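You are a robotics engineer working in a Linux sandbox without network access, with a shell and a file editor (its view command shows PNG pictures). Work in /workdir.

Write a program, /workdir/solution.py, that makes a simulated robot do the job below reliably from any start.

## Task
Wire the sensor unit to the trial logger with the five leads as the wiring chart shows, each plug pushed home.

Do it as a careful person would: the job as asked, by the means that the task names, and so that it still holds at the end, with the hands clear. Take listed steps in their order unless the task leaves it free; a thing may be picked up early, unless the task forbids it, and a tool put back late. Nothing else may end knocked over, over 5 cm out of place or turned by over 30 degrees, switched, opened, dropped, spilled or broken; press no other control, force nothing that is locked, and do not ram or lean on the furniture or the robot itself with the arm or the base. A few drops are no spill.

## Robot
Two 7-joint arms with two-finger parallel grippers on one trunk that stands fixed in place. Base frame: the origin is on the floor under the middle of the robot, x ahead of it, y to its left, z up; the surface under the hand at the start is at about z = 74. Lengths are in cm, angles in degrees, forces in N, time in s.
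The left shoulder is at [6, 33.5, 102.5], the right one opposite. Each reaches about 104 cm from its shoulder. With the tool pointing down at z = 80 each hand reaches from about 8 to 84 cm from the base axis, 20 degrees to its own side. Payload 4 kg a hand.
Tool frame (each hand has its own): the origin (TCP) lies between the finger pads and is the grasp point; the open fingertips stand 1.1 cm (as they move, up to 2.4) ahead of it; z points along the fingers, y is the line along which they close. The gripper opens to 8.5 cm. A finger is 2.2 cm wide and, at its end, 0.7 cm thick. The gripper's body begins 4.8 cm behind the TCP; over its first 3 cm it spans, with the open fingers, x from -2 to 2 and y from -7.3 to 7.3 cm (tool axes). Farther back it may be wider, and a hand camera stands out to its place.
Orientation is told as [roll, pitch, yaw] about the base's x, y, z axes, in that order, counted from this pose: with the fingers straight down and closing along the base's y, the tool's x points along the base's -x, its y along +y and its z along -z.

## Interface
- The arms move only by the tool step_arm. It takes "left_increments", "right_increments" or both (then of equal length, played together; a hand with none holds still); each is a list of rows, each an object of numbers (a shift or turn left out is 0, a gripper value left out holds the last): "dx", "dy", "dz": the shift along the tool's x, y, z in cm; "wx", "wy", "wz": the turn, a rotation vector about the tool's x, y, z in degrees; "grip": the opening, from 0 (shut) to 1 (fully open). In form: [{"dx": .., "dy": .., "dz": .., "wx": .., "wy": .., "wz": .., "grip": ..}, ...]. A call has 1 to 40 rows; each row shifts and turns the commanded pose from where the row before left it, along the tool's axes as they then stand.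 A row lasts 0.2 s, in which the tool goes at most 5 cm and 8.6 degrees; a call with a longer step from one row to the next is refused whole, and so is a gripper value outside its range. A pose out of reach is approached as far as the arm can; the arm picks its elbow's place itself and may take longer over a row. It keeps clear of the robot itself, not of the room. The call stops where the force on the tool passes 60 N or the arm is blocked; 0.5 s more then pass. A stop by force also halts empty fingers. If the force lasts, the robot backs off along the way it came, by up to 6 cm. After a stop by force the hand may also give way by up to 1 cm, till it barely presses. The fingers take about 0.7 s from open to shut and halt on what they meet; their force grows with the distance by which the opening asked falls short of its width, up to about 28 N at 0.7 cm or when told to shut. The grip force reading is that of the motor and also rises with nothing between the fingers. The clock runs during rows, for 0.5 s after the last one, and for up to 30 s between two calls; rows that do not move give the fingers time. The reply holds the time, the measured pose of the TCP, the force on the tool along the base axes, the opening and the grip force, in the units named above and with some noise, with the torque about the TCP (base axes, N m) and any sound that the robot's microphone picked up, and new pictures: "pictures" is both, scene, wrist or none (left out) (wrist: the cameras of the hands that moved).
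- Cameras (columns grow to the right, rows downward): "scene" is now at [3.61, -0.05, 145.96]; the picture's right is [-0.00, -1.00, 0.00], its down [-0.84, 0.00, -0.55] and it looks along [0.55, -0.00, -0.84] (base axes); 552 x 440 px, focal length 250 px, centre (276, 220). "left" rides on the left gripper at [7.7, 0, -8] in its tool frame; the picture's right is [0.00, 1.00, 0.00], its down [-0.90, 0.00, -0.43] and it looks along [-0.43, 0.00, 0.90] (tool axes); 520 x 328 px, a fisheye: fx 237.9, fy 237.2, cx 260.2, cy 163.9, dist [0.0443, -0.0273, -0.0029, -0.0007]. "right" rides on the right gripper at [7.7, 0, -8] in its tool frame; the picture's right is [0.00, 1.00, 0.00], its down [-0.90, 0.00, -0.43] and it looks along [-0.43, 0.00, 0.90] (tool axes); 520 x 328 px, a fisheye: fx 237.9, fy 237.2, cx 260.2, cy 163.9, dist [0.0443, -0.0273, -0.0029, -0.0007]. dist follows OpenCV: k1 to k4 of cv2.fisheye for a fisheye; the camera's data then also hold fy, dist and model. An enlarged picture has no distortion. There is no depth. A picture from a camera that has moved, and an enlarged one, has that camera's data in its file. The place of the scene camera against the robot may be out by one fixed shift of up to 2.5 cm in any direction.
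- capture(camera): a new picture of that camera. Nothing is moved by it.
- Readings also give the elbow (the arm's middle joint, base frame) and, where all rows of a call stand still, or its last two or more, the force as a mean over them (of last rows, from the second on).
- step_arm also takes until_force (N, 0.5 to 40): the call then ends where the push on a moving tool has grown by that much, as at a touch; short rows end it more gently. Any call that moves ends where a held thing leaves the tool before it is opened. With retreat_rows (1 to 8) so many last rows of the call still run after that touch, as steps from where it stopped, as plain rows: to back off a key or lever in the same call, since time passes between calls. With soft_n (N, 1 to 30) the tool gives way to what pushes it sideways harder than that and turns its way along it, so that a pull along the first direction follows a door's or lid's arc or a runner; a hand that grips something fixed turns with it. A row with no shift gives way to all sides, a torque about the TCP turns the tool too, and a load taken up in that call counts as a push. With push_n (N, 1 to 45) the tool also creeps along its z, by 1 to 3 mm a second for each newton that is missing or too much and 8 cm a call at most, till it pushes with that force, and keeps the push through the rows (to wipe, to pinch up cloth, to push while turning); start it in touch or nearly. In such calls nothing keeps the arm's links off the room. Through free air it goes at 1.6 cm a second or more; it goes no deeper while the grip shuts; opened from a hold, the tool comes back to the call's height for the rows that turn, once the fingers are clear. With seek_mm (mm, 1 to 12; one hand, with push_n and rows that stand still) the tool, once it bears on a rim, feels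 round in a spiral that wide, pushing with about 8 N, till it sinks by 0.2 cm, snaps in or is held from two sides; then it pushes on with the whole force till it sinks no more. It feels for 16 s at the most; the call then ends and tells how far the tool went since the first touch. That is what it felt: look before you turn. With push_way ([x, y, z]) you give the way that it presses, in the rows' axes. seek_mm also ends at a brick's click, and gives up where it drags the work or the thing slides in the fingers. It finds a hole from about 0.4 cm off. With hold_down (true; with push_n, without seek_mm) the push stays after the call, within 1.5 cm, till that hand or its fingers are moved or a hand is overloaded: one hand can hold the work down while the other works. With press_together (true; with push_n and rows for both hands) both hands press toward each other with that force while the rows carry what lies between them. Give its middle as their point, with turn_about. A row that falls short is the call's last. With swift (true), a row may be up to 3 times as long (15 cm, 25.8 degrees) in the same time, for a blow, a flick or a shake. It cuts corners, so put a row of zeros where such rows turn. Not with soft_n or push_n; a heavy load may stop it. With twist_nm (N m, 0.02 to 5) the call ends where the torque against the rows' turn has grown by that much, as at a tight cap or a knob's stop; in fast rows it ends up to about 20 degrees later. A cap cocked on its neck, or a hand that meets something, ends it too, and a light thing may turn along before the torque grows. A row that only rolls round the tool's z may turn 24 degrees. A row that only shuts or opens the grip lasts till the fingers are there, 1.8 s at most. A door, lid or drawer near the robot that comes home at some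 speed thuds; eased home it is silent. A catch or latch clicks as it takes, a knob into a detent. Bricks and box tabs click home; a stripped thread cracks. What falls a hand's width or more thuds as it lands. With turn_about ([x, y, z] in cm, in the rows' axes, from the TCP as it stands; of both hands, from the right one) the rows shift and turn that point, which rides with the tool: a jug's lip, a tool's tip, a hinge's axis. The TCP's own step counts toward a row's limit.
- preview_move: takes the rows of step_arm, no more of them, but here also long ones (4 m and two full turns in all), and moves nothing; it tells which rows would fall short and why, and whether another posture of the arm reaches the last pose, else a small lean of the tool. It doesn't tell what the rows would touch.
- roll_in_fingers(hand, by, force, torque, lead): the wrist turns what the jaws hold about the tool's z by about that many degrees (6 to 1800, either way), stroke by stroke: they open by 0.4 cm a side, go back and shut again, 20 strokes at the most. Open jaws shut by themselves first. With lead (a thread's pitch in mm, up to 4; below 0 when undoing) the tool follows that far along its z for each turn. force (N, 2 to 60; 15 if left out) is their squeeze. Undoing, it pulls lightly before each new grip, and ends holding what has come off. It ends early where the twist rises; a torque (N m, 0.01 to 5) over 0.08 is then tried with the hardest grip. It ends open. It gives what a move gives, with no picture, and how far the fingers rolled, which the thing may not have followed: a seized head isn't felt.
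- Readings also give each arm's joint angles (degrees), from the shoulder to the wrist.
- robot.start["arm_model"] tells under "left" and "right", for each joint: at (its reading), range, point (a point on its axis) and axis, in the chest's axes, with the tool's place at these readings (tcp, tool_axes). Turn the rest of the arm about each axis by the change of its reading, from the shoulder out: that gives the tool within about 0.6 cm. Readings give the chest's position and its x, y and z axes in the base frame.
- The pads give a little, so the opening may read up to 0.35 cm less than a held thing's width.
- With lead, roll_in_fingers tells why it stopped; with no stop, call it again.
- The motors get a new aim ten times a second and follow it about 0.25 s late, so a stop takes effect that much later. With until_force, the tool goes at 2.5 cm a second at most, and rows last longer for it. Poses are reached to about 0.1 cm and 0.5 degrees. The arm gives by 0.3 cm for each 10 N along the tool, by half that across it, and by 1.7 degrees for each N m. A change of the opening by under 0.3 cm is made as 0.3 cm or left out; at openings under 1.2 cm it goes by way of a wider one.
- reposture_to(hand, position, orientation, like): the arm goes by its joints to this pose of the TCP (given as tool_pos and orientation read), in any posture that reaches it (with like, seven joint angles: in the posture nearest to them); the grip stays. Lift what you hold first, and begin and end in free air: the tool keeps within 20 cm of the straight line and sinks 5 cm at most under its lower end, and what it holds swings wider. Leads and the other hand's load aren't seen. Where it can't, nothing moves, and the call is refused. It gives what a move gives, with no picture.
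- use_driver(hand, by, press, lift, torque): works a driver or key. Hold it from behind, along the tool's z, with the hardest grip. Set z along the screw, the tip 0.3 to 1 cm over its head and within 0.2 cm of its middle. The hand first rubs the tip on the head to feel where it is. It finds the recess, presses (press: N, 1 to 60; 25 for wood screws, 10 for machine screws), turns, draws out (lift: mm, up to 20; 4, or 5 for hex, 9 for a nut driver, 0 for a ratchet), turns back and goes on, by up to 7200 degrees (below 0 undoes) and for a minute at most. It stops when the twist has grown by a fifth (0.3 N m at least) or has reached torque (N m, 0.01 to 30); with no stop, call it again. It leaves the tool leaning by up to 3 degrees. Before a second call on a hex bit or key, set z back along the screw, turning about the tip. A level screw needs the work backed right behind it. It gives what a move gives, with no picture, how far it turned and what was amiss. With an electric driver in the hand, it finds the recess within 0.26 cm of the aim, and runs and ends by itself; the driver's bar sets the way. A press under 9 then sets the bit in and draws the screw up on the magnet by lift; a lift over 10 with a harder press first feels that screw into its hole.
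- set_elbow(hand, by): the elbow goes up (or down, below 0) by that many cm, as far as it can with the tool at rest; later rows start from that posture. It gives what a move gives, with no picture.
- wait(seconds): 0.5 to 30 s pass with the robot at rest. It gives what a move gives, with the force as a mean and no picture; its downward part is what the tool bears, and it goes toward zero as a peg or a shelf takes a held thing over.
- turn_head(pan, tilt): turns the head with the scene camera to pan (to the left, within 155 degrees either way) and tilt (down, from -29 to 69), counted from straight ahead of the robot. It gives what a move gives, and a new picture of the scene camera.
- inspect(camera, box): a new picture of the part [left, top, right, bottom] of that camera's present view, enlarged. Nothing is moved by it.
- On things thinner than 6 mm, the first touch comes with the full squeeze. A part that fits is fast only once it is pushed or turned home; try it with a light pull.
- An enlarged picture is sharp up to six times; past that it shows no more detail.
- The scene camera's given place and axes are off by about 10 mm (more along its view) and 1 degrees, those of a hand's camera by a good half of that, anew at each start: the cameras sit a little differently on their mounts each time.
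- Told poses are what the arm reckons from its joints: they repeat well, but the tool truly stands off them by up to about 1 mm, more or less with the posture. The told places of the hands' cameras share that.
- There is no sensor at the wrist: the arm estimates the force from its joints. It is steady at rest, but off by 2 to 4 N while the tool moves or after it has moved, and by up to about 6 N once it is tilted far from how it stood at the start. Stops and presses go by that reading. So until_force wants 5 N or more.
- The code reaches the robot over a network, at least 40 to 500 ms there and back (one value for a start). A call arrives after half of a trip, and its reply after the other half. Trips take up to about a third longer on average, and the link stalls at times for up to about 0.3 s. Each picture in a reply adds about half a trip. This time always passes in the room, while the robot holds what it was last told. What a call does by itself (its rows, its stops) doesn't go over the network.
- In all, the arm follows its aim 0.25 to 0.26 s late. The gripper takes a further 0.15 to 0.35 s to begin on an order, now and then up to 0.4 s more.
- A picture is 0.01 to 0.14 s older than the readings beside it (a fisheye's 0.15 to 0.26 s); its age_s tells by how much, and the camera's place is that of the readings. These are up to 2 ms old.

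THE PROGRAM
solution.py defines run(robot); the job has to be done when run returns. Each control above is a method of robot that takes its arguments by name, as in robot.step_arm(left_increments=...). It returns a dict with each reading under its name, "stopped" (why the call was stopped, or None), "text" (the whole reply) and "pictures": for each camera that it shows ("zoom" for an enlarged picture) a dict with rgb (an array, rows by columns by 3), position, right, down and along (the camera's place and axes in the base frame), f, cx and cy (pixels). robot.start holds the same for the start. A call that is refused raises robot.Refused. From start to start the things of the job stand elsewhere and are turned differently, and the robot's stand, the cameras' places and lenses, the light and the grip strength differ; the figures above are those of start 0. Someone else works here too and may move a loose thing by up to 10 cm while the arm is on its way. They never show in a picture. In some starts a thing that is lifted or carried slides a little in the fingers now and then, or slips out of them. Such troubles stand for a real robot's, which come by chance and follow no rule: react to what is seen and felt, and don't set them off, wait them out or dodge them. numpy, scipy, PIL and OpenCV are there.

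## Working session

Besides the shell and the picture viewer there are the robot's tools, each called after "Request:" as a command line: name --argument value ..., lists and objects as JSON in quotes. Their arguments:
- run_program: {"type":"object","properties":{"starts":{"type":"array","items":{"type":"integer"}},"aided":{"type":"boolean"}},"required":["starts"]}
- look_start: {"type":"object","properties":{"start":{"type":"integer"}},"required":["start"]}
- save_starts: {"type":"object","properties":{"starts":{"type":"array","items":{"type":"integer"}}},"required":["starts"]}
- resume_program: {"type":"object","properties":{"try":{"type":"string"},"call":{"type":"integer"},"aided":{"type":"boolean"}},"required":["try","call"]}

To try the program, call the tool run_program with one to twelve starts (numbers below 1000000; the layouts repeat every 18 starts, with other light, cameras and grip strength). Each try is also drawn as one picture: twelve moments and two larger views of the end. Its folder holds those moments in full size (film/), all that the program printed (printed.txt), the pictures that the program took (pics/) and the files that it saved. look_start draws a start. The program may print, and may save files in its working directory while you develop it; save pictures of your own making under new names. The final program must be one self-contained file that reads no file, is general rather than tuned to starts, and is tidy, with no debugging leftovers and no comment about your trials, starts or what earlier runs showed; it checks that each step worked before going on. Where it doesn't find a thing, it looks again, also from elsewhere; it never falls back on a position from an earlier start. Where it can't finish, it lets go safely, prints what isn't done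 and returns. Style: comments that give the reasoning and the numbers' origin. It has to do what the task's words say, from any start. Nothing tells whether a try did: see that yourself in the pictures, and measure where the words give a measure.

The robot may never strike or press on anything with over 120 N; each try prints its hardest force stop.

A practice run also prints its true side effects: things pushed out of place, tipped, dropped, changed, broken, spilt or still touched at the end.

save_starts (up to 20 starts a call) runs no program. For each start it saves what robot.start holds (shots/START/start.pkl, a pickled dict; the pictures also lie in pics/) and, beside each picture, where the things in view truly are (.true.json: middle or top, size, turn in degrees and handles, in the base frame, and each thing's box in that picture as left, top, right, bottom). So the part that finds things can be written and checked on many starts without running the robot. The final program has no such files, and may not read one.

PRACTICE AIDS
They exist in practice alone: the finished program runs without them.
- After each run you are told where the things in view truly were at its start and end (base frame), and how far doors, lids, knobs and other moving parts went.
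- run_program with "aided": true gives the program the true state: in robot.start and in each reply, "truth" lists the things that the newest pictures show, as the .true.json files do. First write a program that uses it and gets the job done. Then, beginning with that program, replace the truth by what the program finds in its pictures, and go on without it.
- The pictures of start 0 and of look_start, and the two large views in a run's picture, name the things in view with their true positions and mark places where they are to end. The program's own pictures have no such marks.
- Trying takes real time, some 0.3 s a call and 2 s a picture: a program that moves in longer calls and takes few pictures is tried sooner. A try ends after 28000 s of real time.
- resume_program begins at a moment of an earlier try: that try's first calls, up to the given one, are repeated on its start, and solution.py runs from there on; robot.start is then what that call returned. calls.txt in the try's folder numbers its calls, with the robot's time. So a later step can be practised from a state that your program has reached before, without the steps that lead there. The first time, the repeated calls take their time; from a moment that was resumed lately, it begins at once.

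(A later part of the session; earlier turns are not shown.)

```bash
cd /workdir && cat src/p8_hands.py
```

```text
# ---------------------------------------------------------------------------
# What the hands do
# ---------------------------------------------------------------------------
class Hands(Bench):
    # --- Taking a plug -------------------------------------------------------------------------
    def sight_plug(self, arm, plug):
        """The plug's exact pose, from the hand over it."""
        picture = arm.picture()
        table = self.table_from([picture], Plan(plug.middle, 0, (9, 9), 0.08))
        near = [found for found in table.plugs(plug.colour, 0.6)
                if level_distance(found.middle, plug.middle) < 2.5 and found.axis @ plug.axis > 0.9]
        if not near:
            raise Trouble(f"the {plug.colour} plug is no longer there")
        across = np.cross(UP, near[0].axis)
        plug, seen = fit_plug([picture], near[0], [0.25 * near[0].axis, 0.2 * across, 0.04 * UP], [4 * UP, across])
        if seen < 0.5:
            raise Trouble(f"the {plug.colour} plug does not lie flat")
        return Plug(plug.colour, plug.middle, plug.axis * [1, 1, 0])

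    def take(self, arm, route, held, plug):
        """Closes the fingers on a plug, and returns the pose in which they did."""
        high, over, _ = way_down(pose_holding(held, plug))
        arm.swing(route, high)
        arm.go(over, opening=5.5)
        grasp = pose_holding(held, self.sight_plug(arm, plug))
        arm.grip(opening_for(held))
        arm.go(shifted(grasp, 5 * UP))
        arm.move(grasp, stride=1.0, until_force=12)
        if arm.pose[2] > grasp[2] + 0.45:
            raise Trouble("the fingers came down on something")
        arm.grip(0)
        self.check_grip(arm, held)
        return grasp

    @staticmethod
    def check_grip(arm, held):
        """A cord that is caught along with the barrel shows, too: it adds 0.36 cm."""
        if abs(arm.read("width") - width_of(held)) > 0.22:
            raise Trouble(f"the {held.colour} plug is not in the fingers")

    def measure_hold(self, arm, held, picture, doubt):
        """The held plug in the tool frame. The pads let it turn and slide only in their own plane.
        The camera lies in that plane, where a turn hardly shows but for the tip: so a turn counts
        only if it fits clearly better than none and is larger than `doubt` degrees. After a knock
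        a turn is to be expected; `doubt` is then None, and it counts in any case."""
        self.check_grip(arm, held)
        plug, pad = arm.in_room(held), arm.axes[:, 1]
        up = np.cross(pad, plug.axis)
        (slid, seen_slid), (turned, seen_turned) = (
            fit_plug([picture], plug, [along * plug.axis, lift * up, 0.15 * pad], [tilt * pad, 1.5 * up], PIVOT)
            for along, lift, tilt in ((0.35, 0.01, 1.0), (0.6, 0.15, 10.0)))
        if max(seen_slid, seen_turned) < 0.6:
            raise Trouble(f"the {held.colour} plug sits askew in the fingers")
        has_turned = doubt is None or (seen_turned > seen_slid + 0.06
                                       and (abs(turned.axis @ up) > np.radians(doubt) or seen_slid < 0.7))
        return arm.in_tool(turned if has_turned else slid)

    @staticmethod
    def lay_down(arm, route, grasp):
        arm.swing(route, way_down(grasp)[0])
        arm.move(shifted(grasp, 0.3 * UP), stride=1.0, until_force=12)

    # --- Plugging in ---------------------------------------------------------------------------
    def ways_in(self, arm, held, which):
        """Postures in front of the plug's socket, as (cost, posture, settings for way_in). The hand
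        comes square to the row, between its neighbours; it may turn further where none are in.
        Stretched beyond about 85 cm, the arm is too soft to push a plug home."""
        index, socket = self.chart[held.colour][which], self.socket(held.colour, which)
        stretch = max(0, level_distance(socket, arm.linkage.points[1]) - 84)
        hemmed = any(abs(self.chart[colour][k] - index) == 1 for colour, k in self.plugged if k == which)
        found = []
        for skew, (back, lean) in itertools.product((0, -10, 10) if hemmed else (0, -20, 20), ((9, 0), (7, 20))):
            settings = self.boxes[which].yaw - 90 + skew, back, lean
            postures, cost = arm.linkage.postures(way_in(held, socket, *settings))
            cost = cost + abs(skew) * (0.5 + hemmed) + lean / 5 + 40 * stretch
            found += zip(cost, postures, itertools.repeat(settings))
        return found

    def plan_plugging(self, plug, which, tether, ways, leans=tuple(LEANS)):
        """The best way to bring a plug to its socket, or None. `ways` keeps the ways in between calls."""
        pairs = []
        for arm, lean in itertools.product(self.arms, leans):
            held = leaning_hold(plug.colour, lean)
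            grasp = pose_holding(held, plug)
            if self.fits(grasp, opening_for(held)):
                for pick, pick_cost in zip(*arm.linkage.postures(way_down(grasp))):
                    if (arm, lean) not in ways:
                        ways[arm, lean] = self.ways_in(arm, held, which)
                    for put_cost, put, settings in ways[arm, lean]:
                        strain = LEANS[lean] + pick_cost + put_cost
                        pairs.append((strain + travel_cost(arm.posture, pick) + 2 * travel_cost(pick, put),
                                      strain, arm, held, pick, put, settings))
        plans = []
        for _, strain, arm, held, pick, put, settings in sorted(pairs, key=first)[:12]:
            fetch_cost, fetch = self.route(arm, arm.posture, pick)
            carry_cost, carry = self.route(arm, pick, put, tether)
            if fetch and carry:
                plans.append(Plugging(strain + fetch_cost + 2 * carry_cost, arm, held, fetch, carry, settings))
                if len(plans) == 3:
                    break
        return min(plans, key=first, default=None)

    def enter_socket(self, arm, held, which, turn):
        """From in front of the socket until the pin stands in it. Returns its depth."""
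        self.check_grip(arm, held)
        picture = self.sight_box(arm, which)
        # The hole takes the tip from 0.2 cm off. The picture is better than that except along its
        # view, so a miss is felt out that way. Each miss may turn the plug, so it is measured anew.
        for misses, ahead in enumerate((0, 0, 0.3, -0.3, 0, 0.6, -0.6)):
            arm.go(upright_pose(held, self.socket(held.colour, which) + 1.4 * UP, turn))
            close = arm.picture(CLOSE_UP)
            held = self.measure_hold(arm, held, close, doubt=None if misses else 10)
            self.refine_box(which, [picture, close], arm.mount)
            aim = self.socket(held.colour, which) + ahead * heading(turn)
            arm.go(upright_pose(held, aim + 0.6 * UP, turn))
            # The pin goes in freely for 1 cm and then meets the socket's spring.
            arm.move(upright_pose(held, aim - 1.7 * UP, turn), stride=0.3, until_force=8)
            depth = aim[2] - arm.in_room(held).at(TIP)[2]
            if depth > 0.7:
                return depth
            arm.move(shifted(arm.pose, 1.2 * UP))
        raise Trouble(f"the {held.colour} plug did not find its socket")

    @staticmethod
    def push(arm, distance, turn):
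        """Straight down past the spring, which takes about 30 N, and lets go. At that force the
        arm gives by 2 cm and the fingers would run forward by 0.5 cm. It is eased off as if it were at
        its stiffest, 19 N a cm, so that it never pulls. Returns whether the plug was heard to snap home."""
        arm.move(shifted(arm.pose, -(distance + 2.0) * UP + 0.5 * heading(turn)), stride=1.5)
        snapped = "snap" in arm.reply["text"]
        for _ in range(3):
            force = arm.read("contact_force")[2]
            if force > 8:
                arm.move(shifted(arm.pose, (force - 3) / 19 * (UP - 0.2 * heading(turn))))
        arm.grip(RELEASE_OPENING)
        arm.move(drawn_back(arm.pose, 5), stride=1.5)
        return snapped

    @staticmethod
    def rake(arm, socket, turn, start, end):
        """Draws the fingertips over the box on both sides of a plug, from `start` to `end` cm in
        front of it. That pulls out a cord which is pinched under the barrel."""
        begin, finish = (corner_pose(socket + ahead * heading(turn), turn, arm.pose[4]) for ahead in (start, end))
        arm.go(shifted(begin, 4 * UP), stride=1.5)
        arm.move(begin, stride=0.5, until_force=8)
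        arm.move(finish, stride=0.5, until_force=14)
        arm.move(shifted(arm.pose, 4 * UP), stride=1.0)

    def sight_socket(self, arm, colour, which):
        """The rise of a plug that ought to be in its socket, good to 0.05 cm; None if it is hidden."""
        picture, socket = arm.picture(CLOSE_UP), self.socket(colour, which)
        rise = measure_rise(picture, colour, socket)
        if rise is None and is_free(picture, socket):
            del self.plugged[colour, which]
            raise Trouble(f"the {colour} plug is not in its socket")
        return rise

    def see_home(self, arm, colour, which, turn, snapped):
        """With the hand just drawn back from a plug: measures it, and presses it again until it is
        home. For that the fingers shut round the sleeve and bear on the barrel's shoulder, where
        they cannot slip. A plug that stands proud by a cord's thickness has one under it."""
        socket, rakes = self.socket(colour, which), itertools.cycle(((1.2, -1.5), (-0.5, 2.2)))
        lean = arm.pose[4]
        for presses in range(6):
            rise = self.sight_socket(arm, colour, which)
            allowed = 0.14 if snapped or presses else 0.08     # in doubt, one more press does no harm
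            self.plugged[colour, which] = snapped if rise is None else rise < allowed
            if self.plugged[colour, which] or presses == 5:
                return
            if rise is not None and rise < 0.7 and (rise > 0.22 or presses):
                self.rake(arm, socket, turn, *next(rakes))
            rise = 1.0 if rise is None else rise
            arm.go(corner_pose(socket + (BARREL_LENGTH + rise + 0.3) * UP, turn, lean), stride=1.5)
            arm.grip(0.5)
            snapped = self.push(arm, rise + 1.3, turn)

    def leave_socket(self, arm, held, which, settings):
        arm.move(shifted(arm.pose, 2 * UP), way_in(held, self.socket(held.colour, which), *settings)[0])

    def plug_in(self, plug, which, plan):
        _, arm, held, fetch, carry, settings = plan
        grasp = self.take(arm, fetch, held, plug)
        way_back = []
        try:
            arm.go(shifted(grasp, 4 * UP), stride=2.0)
            held = self.measure_hold(arm, held, arm.picture(CLOSE_UP), doubt=0)
            arm.go(way_down(grasp)[0])
            way_back = carry[:-1] + fetch[-1:]
            arm.swing(carry, way_in(held, self.socket(plug.colour, which), *settings)[0])
            depth = self.enter_socket(arm, held, which, settings[0])
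        except Trouble:
            if way_back and self.gap(arm.pose[:3]) < 3:
                self.leave_socket(arm, held, which, settings)
            if arm.read("width") > 0.2:
                self.lay_down(arm, way_back, grasp)
            raise
        self.plugged[plug.colour, which] = False
        try:
            self.see_home(arm, plug.colour, which, settings[0], self.push(arm, PIN_LENGTH - depth, settings[0]))
        finally:
            self.leave_socket(arm, held, which, settings)

    def reach_socket(self, colour, which):
        """Brings an empty hand before a socket; returns the arm, a hold and the settings for way_in."""
        plans = []
        for arm, lean in itertools.product(self.arms, LEANS):
            held = leaning_hold(colour, lean)
            for cost, posture, settings in sorted(self.ways_in(arm, held, which), key=first)[:3]:
                travel, route = self.route(arm, arm.posture, posture)
                plans.append((cost + LEANS[lean] + travel, arm, held, route, settings))
        _, arm, held, route, settings = min(plans, key=first, default=[None] * 5)
        if not route:
            raise Trouble(f"no arm reaches the {colour} plug's socket")
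        arm.grip(RELEASE_OPENING)
        arm.swing(route, way_in(held, self.socket(colour, which), *settings)[0])
        self.sight_box(arm, which)
        return arm, held, settings

    def revisit(self, colour, which):
        arm, held, settings = self.reach_socket(colour, which)
        try:
            arm.go(drawn_back(upright_pose(held, self.socket(colour, which) - PIN_LENGTH * UP, settings[0]), 5))
            self.see_home(arm, colour, which, settings[0], False)
        finally:
            self.leave_socket(arm, held, which, settings)

    def unplug(self, colour, which):
        """Draws a plug out again. Returns the arm, the hold and a pose that sets the plug on the table."""
        arm, held, settings = self.reach_socket(colour, which)
        socket, turn = self.socket(colour, which), settings[0]
        seated = upright_pose(held, socket - PIN_LENGTH * UP, turn)
        try:
            arm.go(drawn_back(seated, 5))
            self.sight_socket(arm, colour, which)
            arm.go(seated, stride=1.5)
            arm.grip(0)
            self.check_grip(arm, held)
            # The spring holds about as hard as the box is heavy, 13 N, so the pull has to be quick.
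            # If the box comes along all the same, it is eased down; the plug may yet pop out meanwhile.
            out = shifted(seated, (PIN_LENGTH + 1.5) * UP)
            arm.move(out, stride=4.9)
            if arm.read("contact_force")[2] < -7:
                arm.move(seated, stride=0.5, until_force=20)
                if "pop" not in arm.reply["text"]:
                    raise Trouble(f"the {colour} plug does not come out")
                arm.move(out)
            del self.plugged[colour, which]
        except Trouble:
            arm.grip(RELEASE_OPENING)
            raise
        finally:
            self.leave_socket(arm, held, which, settings)
        on_table = upright_pose(held, socket + 16 * heading(turn) - BOX_HEIGHT * UP, turn)
        return arm, held, np.r_[on_table[:3], arm.pose[3:]]

    # --- Shifting things on the table ----------------------------------------------------------
    def plan_shift(self, plug, goal, over=None):
        """The best way to move a plug to `goal` as (cost, arm, hold, route), or None. Holds that miss
        the other plugs are preferred, and after each setback the next group of them comes first."""
        def is_clear(held):
            return self.table.is_clear(hand_at(pose_holding(held, plug), opening_for(held)), plug.colour)

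        groups = shifting_holds(plug.colour)
        groups = [list(filter(is_clear, holds)) for holds in groups if any(map(is_clear, holds))] or groups
        start = self.setbacks[plug.colour] % len(groups)
        for holds in groups[start:] + groups[:start]:
            plans = []
            for held in holds:
                grasp = pose_holding(held, plug)
                way = way_down(grasp) + way_across(grasp, pose_holding(held, goal), over)
                if all(self.fits(pose, opening_for(held), 0.05)
                       for a, b in itertools.pairwise(way) for pose in between(a, b, 2, 15)):
                    for arm in self.arms:
                        cost, route = self.route_to(arm, way + [shifted(way[-1], 11 * UP)])
                        if route:
                            plans.append((cost, arm, held, route))
            if plans:
                return min(plans, key=first)
        return None

    def tip_box(self, arm, which):
        """The box is wider than a hand opens. A fingertip on its rear edge tips it like a book on a
        shelf: 25 N or so, down and backward, raise the front feet. Returns the shift that undoes it."""
        box = self.boxes[which]
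        spot = box.point(-5 * arm.side, BOX_HALF_WIDTH - 0.9)
        touches = [corner_pose(spot, box.yaw - 90, lean) for lean in (-30, -45, -15)]
        _, route, touch = min(((*self.route_to(arm, [shifted(t, 9 * UP), t]), t) for t in touches), key=first)
        if not route:
            raise Trouble(f"the {arm.hand} hand does not reach the box")
        arm.grip(0)
        arm.swing(route, shifted(touch, 9 * UP))
        arm.go(shifted(touch, 0.5 * UP))
        arm.move(shifted(touch, -0.4 * UP), stride=0.3)
        way = heading(box.yaw + 90, 22 - 90)       # the fingertip would slip at 30 degrees
        for pressed in np.arange(0.4, 5, 0.4):
            arm.move(shifted(arm.pose, 0.4 * way), stride=0.2)
            _, back, up = box.local(arm.pose[:3]) - box.local(touch[:3])
            if up < -0.6 or arm.read("contact_force")[2] > 45:
                break
            if back > 1.3:                         # the box then leans by about 10 degrees
                return -pressed * way
        raise Trouble("the box did not tip")

    def shift(self, plug, goal, plan, over, under):
        """Moves a plug, while the other hand tips the box `under` off its cord if need be. It stops
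        at 8 N: a cord that has caught on a box would turn it at about that pull."""
        _, arm, held, route = plan
        helper = self.other(arm)
        grasp = self.take(arm, route, held, plug)
        easing = None if under is None else self.tip_box(helper, under)
        arm.move(*way_across(grasp, pose_holding(held, goal), over), stride=1.5, until_force=8)
        arm.move(np.r_[arm.pose[:2], grasp[2] + 0.1, arm.pose[3:]], stride=1.0, until_force=8)
        if easing is not None:
            helper.move(shifted(helper.pose, easing), stride=0.3)

    def lay_out(self, arm, held, places, resort):
        """Lifts a lead by the plug in the fingers till it hangs free, and lays it straight so that
        this plug comes to one of the places. If the lead is caught, the hand goes to `resort`."""
        high = self.middle[0] - 12, (arm.pose[1] + self.middle[1]) / 2, self.height + LEAD_LENGTH + 4
        arm.move(shifted(arm.pose, 10 * UP), np.r_[high, arm.pose[3:]], until_force=8)     # as far as it reaches
        caught = "force" in (arm.reply["stopped"] or "")
        ways = [way_out(held, place) for place in places]
        _, route, way = min(((*self.route_to(arm, way), way) for way in ways), key=first)
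        if caught or not route:
            arm.move(shifted(resort, 10 * UP), until_force=8)
            arm.move(np.r_[arm.pose[:2], resort[2:]], until_force=8)
            raise Trouble(f"the {held.colour} lead could not be laid out anew")
        arm.swing(route, way[0])
        self.check_grip(arm, held)
        arm.move(*way[1:], until_force=8)
```

```bash
cd /workdir && cat src/p9_job.py
```

```text
# ---------------------------------------------------------------------------
# The order of work
# ---------------------------------------------------------------------------
class Job(Hands):
    def __init__(self, robot):
        super().__init__(robot)
        self.attempts = Counter()                  # by (what, colour, ...)
        self.field = None                          # the places at which plugs may be laid

    # --- Finding room for a plug ---------------------------------------------------------------
    def mark_field(self):
        """The leads lie on the table, so it reaches at least as far as they do."""
        plugs = np.array([plug.middle for colour in COLOURS for plug in self.table.plugs(colour)[:2]] + [self.middle])
        (near, right, _), (_, left, _) = plugs.min(0), plugs.max(0)
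        self.field = corners_of(np.arange(near + 3, self.middle[0] - BOX_HALF_WIDTH, 1.5),
                                np.arange(right - 3, left + 3, 1.5), [self.height + BARREL_RADIUS])

    def has_room(self, plug, spare):
        held = leaning_hold(plug.colour, 50.0)
        return self.fits(pose_holding(held, plug), opening_for(held) + 2 * spare)

    def is_crowded(self, plug):
        return self.table.crowding(plug) > 0.08    # cm^2, which is 0.2 cm of a cord

    def hindrance(self, plug, socket):
        """A cost for how a lead's second plug will fare while the first goes to that socket. The cord
        turns it away from the socket and drags it nearer, perhaps against a box."""
        away = (plug.middle - socket) * [1, 1, 0]
        drag = max(0, np.linalg.norm(away) - SLACK_REACH)
        left = Plug(plug.colour, plug.middle - drag * unit(away), unit(away) + (0.3 if drag else 1) * plug.axis)
        snags = self.gap(np.linspace(plug.middle, left.at(-3), 6)).min() < 2.5
        return drag / 2 + 40 * (not self.has_room(left, 1)) + 100 * snags

    def clear_places(self, colour, anchor, nearest, farthest, cost_of):
        """The best places for a plug, well apart, that leave room for the fingers. The cord comes
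        from `anchor`; it is stiff, so it has to stay nearly in line or it would turn the plug back."""
        room, places, kept = self.table.room(colour), [], []
        for middle, bend in itertools.product(self.field, (-24, -12, 0, 12, 24)):
            if nearest < level_distance(middle, anchor) < farthest:
                place = Plug(colour, middle, heading(azimuth_of(middle - anchor) + bend))
                short = np.maximum(0, [3.5, 3.5, 1.5] - self.table.along(room, place.at([-2, 0, 3.5])))
                if short[:2].max() < 1.3 and self.gap(place.at([-2, TIP])).min() > 4:
                    places.append((0.3 * abs(bend) + 6 * short.sum() + cost_of(place), place))
        for cost, place in sorted(places, key=first):
            if cost < np.inf and len(kept) < 14 and all(level_distance(place.at(3), other.at(3)) > 3 for other in kept):
                kept.append(place)
        return kept

    def lane_ends(self, colour):
        """Places for a plug at both ends of the three emptiest lanes across the table."""
        room, ys = self.table.room(colour), self.middle[1] + np.linspace(-26, 26, 27)
        lanes = [corners_of([x], ys, self.field[0, 2:]) for x in np.unique(self.field[:, 0])]
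        lanes.sort(key=lambda lane: -np.minimum(self.table.along(room, lane), 4).mean() - min(self.gap(lane).min(), 12))
        return [Plug(colour, lane[end], lane[end] - lane[-1 - end]) for lane in lanes[:3] for end in (0, -1)]

    def handy_places(self, places, which, anchor):
        """Those of the places from which a plug can well be plugged in; the later ones may be worse."""
        ways = {}
        for rank, place in enumerate(places):
            plan = self.plan_plugging(place, which, anchor, ways, (50.0, 60.0))
            if plan and plan.cost < HANDY - 35 + 6 * rank:
                yield place

    def try_shift(self, plug, places, over=None, under=None):
        """Moves a plug to the first of the places to which a hand can bring it."""
        for place in places:
            plan = self.plan_shift(plug, place, over)
            if plan:
                self.shift(plug, place, plan, over, under)
                return True
        return False

    # --- Things to do with a lead; each returns whether it was possible -------------------------
    def tether(self, lead, which):
        """Where the cord of the plug for that box comes from."""
        other = lead.plugs.get(1 - which)
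        return other.middle if other else self.socket(lead.colour, 1 - which) + 5 * UP

    def try_plugging(self, lead, which, plan):
        self.plug_in(lead.plugs[which], which, plan)
        return True

    def try_laying_anew(self, lead, which):
        """Moves a plug to a near place from which it can well be plugged in."""
        plug, anchor, socket = lead.plugs[which], self.tether(lead, which), self.socket(lead.colour, 1 - which)
        both = len(lead.plugs) == 2
        # A cord on the table is not shortened, as it would buckle toward the boxes.
        reach = ((min(level_distance(plug.middle, anchor), LEAD_LENGTH - 2) - 1, LEAD_LENGTH + 3) if both
                 else (SLACK_REACH - 12, SLACK_REACH + 1))
        # A plug that has sprung back shows that its cord comes round something, such as other
        # plugs. Every second attempt therefore swings it about the sockets that it points from.
        pivot = anchor
        if not both and self.attempts["try_laying_anew", lead.colour, which] % 2 == 0:
            sockets = [box.socket(index) for box in self.boxes for index in range(5)]
            pivot = min(plug.at(-np.arange(10, SLACK_REACH)),
                        key=lambda point: min(level_distance(point, other) for other in sockets))
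            reach = level_distance(plug.middle, pivot) + np.array([-5, 2])

        def cost_of(place):
            distance = level_distance(place.middle, plug.middle)
            if not 3 < distance < 30 or not self.has_room(place, 2):
                return np.inf
            # The arms take best what points sideways, and a slack cord would push the plug about.
            askew = abs(abs(azimuth_of(place.axis)) - 90)
            trouble = self.hindrance(place, socket) if both else max(0, 28 - level_distance(place.middle, anchor))
            return distance + askew / 10 + trouble / 2

        places = self.clear_places(lead.colour, pivot, *reach, cost_of)
        return self.try_shift(plug, self.handy_places(places, which, anchor))

    def try_lifting_over(self, lead, which):
        """Lifts a begun lead off whatever its cord lies round, and lays it out to the other side. The
        hand passes over the other cords' arches and in front of the box, with a third of the cord slack."""
        plug, anchor = lead.plugs[which], self.tether(lead, which)
        side = np.sign(plug.middle[1] - anchor[1])

        def cost_of(place):
            return abs(azimuth_of(place.axis) + 120 * side) / 5 if self.has_room(place, 2) else np.inf

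        places = self.clear_places(lead.colour, anchor, SLACK_REACH - 5, SLACK_REACH + 1, cost_of)
        return self.try_shift(plug, self.handy_places(places, which, anchor), over=anchor + [-11, 0, 25])

    def try_freeing(self, lead, which):
        """Swings a cord out from under a box by one of its plugs, and draws it straight."""
        plug, anchor = lead.plugs[which], self.tether(lead, which)

        def cost_of(place):
            clearance = self.boxes[lead.under].distance(np.linspace(anchor, place.middle, 25)).min()
            return level_distance(place.middle, plug.middle) + 10 * max(0, 2.5 - clearance)

        places = self.clear_places(lead.colour, anchor, LEAD_LENGTH - 2, LEAD_LENGTH + 5, cost_of)
        return self.try_shift(plug, places, under=lead.under)

    def try_searching(self, _):
        self.look_closer()
        return True

    def try_laying_out(self, lead, which):
        """Starts afresh with a lead whose other plug has got where it cannot be seen or taken."""
        colour, plug = lead.colour, lead.plugs.get(which)
        if plug:
            plan = self.plan_shift(plug, plug)
            if not plan:
                return False
            _, arm, held, route = plan
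            resort = self.take(arm, route, held, plug)
        else:
            arm, held, resort = self.unplug(colour, which)
        self.lay_out(arm, held, self.lane_ends(colour), resort)
        self.attempts = Counter({key: count for key, count in self.attempts.items()
                                 if key[1] != colour or key[0] == "try_laying_out"})
        del self.setbacks[colour]
        return True

    # --- What comes next -----------------------------------------------------------------------
    def sight_lead(self, colour):
        """A cord under a box is freed while the boxes are still bare, and a begun lead is finished.
        Then those on top go first, so that none is dragged along, and of these the one nearest the
        robot, which makes room for laying the others anew."""
        free = [which for which in (0, 1) if (colour, which) not in self.plugged]
        leftward = self.boxes[0].middle - self.boxes[1].middle
        plugs = sorted(self.loose_plugs(colour)[:len(free)], key=lambda plug: -plug.middle @ leftward)
        lateness, under = 0 if len(free) == 1 else 600, None
        if len(plugs) == 2:
            cord = self.table.trace(*plugs)
            # The feet stand a little way in from the walls. A cord that was behind one may still hug
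            # it unseen, so it has to show clear of the box. One that was free cannot get behind one.
            if self.pinned.get(colour, True):
                under = self.table.box_over(cord, 0.8 if colour in self.pinned else -0.8)
                self.pinned[colour] = under is not None
            lateness = (-200 if under is not None
                        else 100 + 200 * self.table.is_covered(colour, cord) - self.gap(cord).mean())
        attempts = sum(count for (_, other, *_), count in self.attempts.items() if other == colour)
        lateness += 40 * self.setbacks[colour] + 80 * max(0, attempts - 9)
        return Lead(lateness, colour, dict(zip(free, plugs)), under)

    def fresh_starts(self, lead):
        """The last resort for a lead, in the form of `options`."""
        begun = [which for colour, which in self.plugged if colour == lead.colour]
        return [(10, self.try_laying_out, (which,)) for which in begun or lead.plugs]

    def options(self, lead):
        """What might be done with a lead, as (cost, action, its arguments after the lead). Each earlier
        attempt at an action adds 30 to its cost."""
        colour, plugs, options = lead.colour, lead.plugs, []
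        if lead.under is not None:
            return [(-self.boxes[lead.under].local(plug.middle)[1], self.try_freeing, (which,))
                    for which, plug in plugs.items()]
        if any(which not in plugs and (colour, which) not in self.plugged for which in (0, 1)):
            return [(0, self.try_searching, ())] + self.fresh_starts(lead)
        for which, plug in plugs.items():
            other = plugs.get(1 - which)
            awkward = self.is_crowded(plug) or not self.has_room(plug, 0)
            hindrance = self.hindrance(plug, self.socket(colour, 1 - which)) if other else 0
            options.append((38 - 8 * awkward - hindrance / 20, self.try_laying_anew, (which,)))
            if not other:                          # after laying it anew has failed twice
                options.append((88, self.try_lifting_over, (which,)))
            plan = self.plan_plugging(plug, which, self.tether(lead, which), {})
            if plan:
                cost = (plan.cost / 20 + 70 * (plan.cost > HANDY) + 120 * self.is_crowded(plug)
                        + (self.hindrance(other, self.socket(colour, which)) if other else 0))
                options.append((cost, self.try_plugging, (which, plan)))
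        return options

    def advance(self, lead, options):
        """Does the best of the options that is possible and has not been tried five times."""
        left = []
        for cost, action, arguments in options:
            key = action.__name__, lead.colour, *arguments[:1]
            if self.attempts[key] < 5:
                left.append((cost + 30 * self.attempts[key], key, action, arguments))
        self.glimpsed = []                         # whatever is done now may move them
        for _, key, action, arguments in sorted(left, key=first):
            self.attempts[key] += 1
            try:
                if action(lead, *arguments):
                    return True
            except Trouble:
                self.setbacks[lead.colour] += 1
                raise
            self.attempts[key] -= 1
        return False

    def recheck(self):
        """Later work may have tugged at a plug. The head measures them all to about 0.2 cm, and a hand
        goes to see one that is in doubt. Returns whether there was such a one."""
        for which, box in enumerate(self.boxes):
            picture = self.head.enlarge(box.corners(2))
            for colour in [colour for colour, k in self.plugged if k == which]:
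                rise = measure_rise(picture, colour, self.socket(colour, which))
                allowed = 1 if self.plugged[colour, which] else 3
                doubtful = rise is None or abs(rise) > 0.22 or not self.plugged[colour, which]
                if doubtful and self.attempts["revisit", colour, which] < allowed:
                    self.attempts["revisit", colour, which] += 1
                    self.revisit(colour, which)
                    return True
        return False

    def step(self):
        """Does one thing; returns False when nothing is left that can be done."""
        leads = [self.sight_lead(colour) for colour in COLOURS if not {(colour, 0), (colour, 1)} <= set(self.plugged)]
        return any(self.advance(lead, choices(lead)) for choices in (self.options, self.fresh_starts)
                   for lead in sorted(leads, key=first)) or self.recheck()

    def withdraw(self):
        """Lets go, and takes both arms out of the head's view; the one nearer the robot goes first."""
        for arm in sorted(self.arms, key=lambda arm: arm.pose[0]):
            if arm.read("finger_force") > 2:
                arm.grip(arm.read("width") + 1.2)
            if not arm.is_at(arm.rest_pose):
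                self.rest(arm)

    def attempt(self, action, *arguments):
        """The action's result, or None if it went wrong. Either way the hands end up clear."""
        try:
            return action(*arguments)
        except (Trouble, self.robot.Refused) as trouble:
            print(f"Setback: {trouble}.")
            return None
        finally:
            self.withdraw()

    def work(self):
        for arm in self.arms:                      # out to the side at the height at which they start
            arm.move(np.r_[arm.rest_pose[0] - 6, arm.side * 45, arm.pose[2:]])
        self.withdraw()
        # The head's picture spans 83 degrees: from the top of the chart to the table's near edge.
        for pan, tilt in ((0, 52), (0, 52), (8, 47), (-8, 56)):
            if self.chart is None:
                self.attempt(self.survey, pan, tilt)
        if self.chart is None:
            return
        self.mark_field()
        most = 0
        while self.attempt(self.step) is not False:
            if len(self.plugged) > most:           # the cords now lie otherwise, so what failed may work
                most = len(self.plugged)
                self.attempts.clear()
                self.setbacks.clear()
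            self.look()

    def report(self):
        if self.chart is None:
            print("Not done: the boxes and the wiring chart could not be made out, so no lead is in.")
            return
        for colour, (which, name) in itertools.product(COLOURS, enumerate(("sensor unit", "trial logger"))):
            if not self.plugged.get((colour, which)):
                state = "home in" if (colour, which) in self.plugged else "in"
                print(f"Not done: the {colour} lead is not {state} the {name}.")


def run(robot):
    job = Job(robot)
    try:
        job.work()
    finally:
        job.report()
```

```bash
cd /workdir && cat runs/042_start131407/printed.txt | tail -20; ls runs/042_start131407/pics | wc -l; grep -n -i -E "rake|see_home|plug_in|revisit|lifting" runs/042_start131407/log.txt | head -80
```

```text
Not done: the blue lead is not home in the trial logger.
366
74:>> plug_in [<yellow [24.66, 36.02, 74.7] az95.0 el0.0> 0 [120.48 right <yellow [-0.37, 0.0, 2.51] az0.0 el60.0> [34,57,-46,104,11,-18,37] [28,50,-59,89,78,60,97]v [-152.65 9 0]]]
120:>> see_home [right yellow 0 -152.65 True]
141:  = options yellow laying_anew1:30 lifting_over1:88 plugging1:125 crowd [0.34]
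142:>> try_lifting_over [L(0 yellow {1:<yellow [29.49, -5.2, 74.7] az-150.0 el0.0>} None) 1]
160:  = try_lifting_over True
177:  = options yellow laying_anew1:38 lifting_over1:88 plugging1:4 crowd [0.00]
178:>> plug_in [<yellow [27.57, 11.78, 74.7] az175.0 el0.0> 1 [87.15 left <yellow [-0.16, 0.0, 2.62] az0.0 el50.0> [-6,68,-69,87,-160,-94,-62]v [22,51,-61,79,-115,-77,-94]v [-175.09 7 20]]]
223:>> see_home [left yellow 1 -175.09 True]
243:>> plug_in [<white [32.7, -19.97, 74.7] az-90.0 el0.0> 1 [74.22 right <white [-0.16, 0.0, 2.62] az0.0 el50.0> [33,47,-36,100,-141,-95,2] [4,39,-60,99,-121,-59,-82]v [-175.36 7 20]]]
286:>> see_home [right white 1 -175.36 True]
305:  = options white laying_anew0:38 lifting_over0:88 plugging0:5 crowd [0.00]
306:>> try_lifting_over [L(0 white {0:<white [31.6, 22.85, 74.7] az145.0 el0.0>} None) 0]
324:  = try_lifting_over True
339:  = options white laying_anew0:38 lifting_over0:88 plugging0:4 crowd [0.00]
340:>> plug_in [<white [39.22, -24.78, 74.7] az-125.0 el0.0> 0 [89.27 right <white [-0.16, 0.0, 2.62] az0.0 el50.0> [25,50,-11,80,-157,-99,12] [25,55,-67,76,-110,-79,-87]v [-172.40 7 20]]]
384:>> see_home [right white 0 -172.40 True]
403:>> plug_in [<red [36.71, -20.52, 74.7] az-90.0 el0.0> 1 [74.69 right <red [-0.16, 0.0, 2.62] az0.0 el50.0> [32,47,-31,96,-139,-95,9] [6,48,-71,95,-112,-71,-88]v [-175.10 7 20]]]
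446:>> see_home [right red 1 -175.10 True]
464:  = options red laying_anew0:30 lifting_over0:88 plugging0:7 crowd [0.00]
465:>> try_lifting_over [L(0 red {0:<red [32.86, 24.33, 74.7] az160.0 el0.0>} None) 0]
483:  = try_lifting_over True
497:  = options red laying_anew0:38 lifting_over0:88 plugging0:5 crowd [0.00]
498:>> plug_in [<red [41.29, -24.84, 74.7] az-120.0 el0.0> 0 [106.37 right <red [-0.16, 0.0, 2.62] az0.0 el50.0> [29,51,-7,78,-156,-98,18] [38,64,-72,55,-103,-82,-62]v [-152.12 7 20]]]
542:>> see_home [right red 0 -152.12 True]
590:>> plug_in [<green [41.67, 26.02, 74.7] az105.0 el0.0> 0 [104.54 right <green [-0.16, 0.0, 2.62] az0.0 el50.0> [19,55,-38,84,-32,31,93]v [32,56,-63,69,68,79,95]v [-172.49 7 20]]]
635:>> see_home [right green 0 -172.49 True]
653:  = options green laying_anew1:30 lifting_over1:88 plugging1:5 crowd [0.00]
654:>> try_lifting_over [L(0 green {1:<green [43.03, -15.59, 74.7] az-115.0 el0.0>} None) 1]
672:  = try_lifting_over True
685:  = options green laying_anew1:38 lifting_over1:88 plugging1:4 crowd [0.00]
686:>> plug_in [<green [32.73, 40.26, 74.7] az115.0 el0.0> 1 [74.60 left <green [-0.16, 0.0, 2.62] az0.0 el50.0> [-5,44,-41,112,-135,-91,0] [28,53,-59,71,-115,-79,-92]v [-175.19 7 20]]]
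730:>> see_home [left green 1 -175.19 True]
805:>> plug_in [<blue [40.55, 37.61, 74.7] az100.0 el0.0> 0 [127.14 right <blue [-0.16, 0.0, 2.62] az0.0 el50.0> [38,56,-22,70,-43,30,87]v [43,66,-72,50,80,90,99]v [-172.21 7 20]]]
851:>> see_home [right blue 0 -172.21 True]
868:  = options blue laying_anew1:38 lifting_over1:88 plugging1:4 crowd [0.00]
869:>> try_lifting_over [L(0 blue {1:<blue [41.67, -6.42, 74.7] az-110.0 el0.0>} None) 1]
887:  = try_lifting_over True
900:  = options blue laying_anew1:38 lifting_over1:88 plugging1:6 crowd [0.00]
901:>> plug_in [<blue [38.92, -5.42, 74.7] az-100.0 el0.0> 1 [112.04 left <blue [-0.16, 0.0, 2.62] az0.0 el50.0> [-21,57,-66,114,6,19,72]v [3,42,-66,99,63,67,86]v [-175.22 7 20]]]
947:>> see_home [left blue 1 -175.22 False]
951:>> rake [left [57.0,5.12,78.79] -175.22 1.20 -1.50]
968:>> rake [left [57.0,5.12,78.79] -175.22 -0.50 2.20]
985:>> rake [left [57.0,5.12,78.79] -175.22 1.20 -1.50]
1002:>> rake [left [57.0,5.12,78.79] -175.22 -0.50 2.20]
1019:>> rake [left [57.0,5.12,78.79] -175.22 1.20 -1.50]
1071:>> revisit [blue 1]
1084:>> see_home [right blue 1 -175.14 False]
1088:>> rake [right [57.64,5.19,78.77] -175.14 1.20 -1.50]
1106:>> rake [right [57.64,5.19,78.77] -175.14 -0.50 2.20]
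1123:>> rake [right [57.64,5.19,78.77] -175.14 1.20 -1.50]
1141:>> rake [right [57.64,5.19,78.77] -175.14 -0.50 2.20]
1158:>> rake [right [57.64,5.19,78.77] -175.14 1.20 -1.50]
1211:>> revisit [blue 1]
1224:>> see_home [right blue 1 -177.20 False]
1228:>> rake [right [58.11,5.25,78.75] -177.20 1.20 -1.50]
1245:>> rake [right [58.11,5.25,78.75] -177.20 -0.50 2.20]
1262:>> rake [right [58.11,5.25,78.75] -177.20 1.20 -1.50]
1279:>> rake [right [58.11,5.25,78.75] -177.20 -0.50 2.20]
1297:>> rake [right [58.11,5.25,78.75] -177.20 1.20 -1.50]
1344:>> revisit [white 1]
1357:>> see_home [right white 1 -178.46 False]
1396:>> revisit [blue 1]
1409:>> see_home [right blue 1 -180.44 False]
1413:>> rake [right [58.66,5.37,78.75] -180.44 1.20 -1.50]
1431:>> rake [right [58.66,5.37,78.75] -180.44 -0.50 2.20]
1449:>> rake [right [58.66,5.37,78.75] -180.44 1.20 -1.50]
1467:>> rake [right [58.66,5.37,78.75] -180.44 -0.50 2.20]
1485:>> rake [right [58.66,5.37,78.75] -180.44 1.20 -1.50]
```

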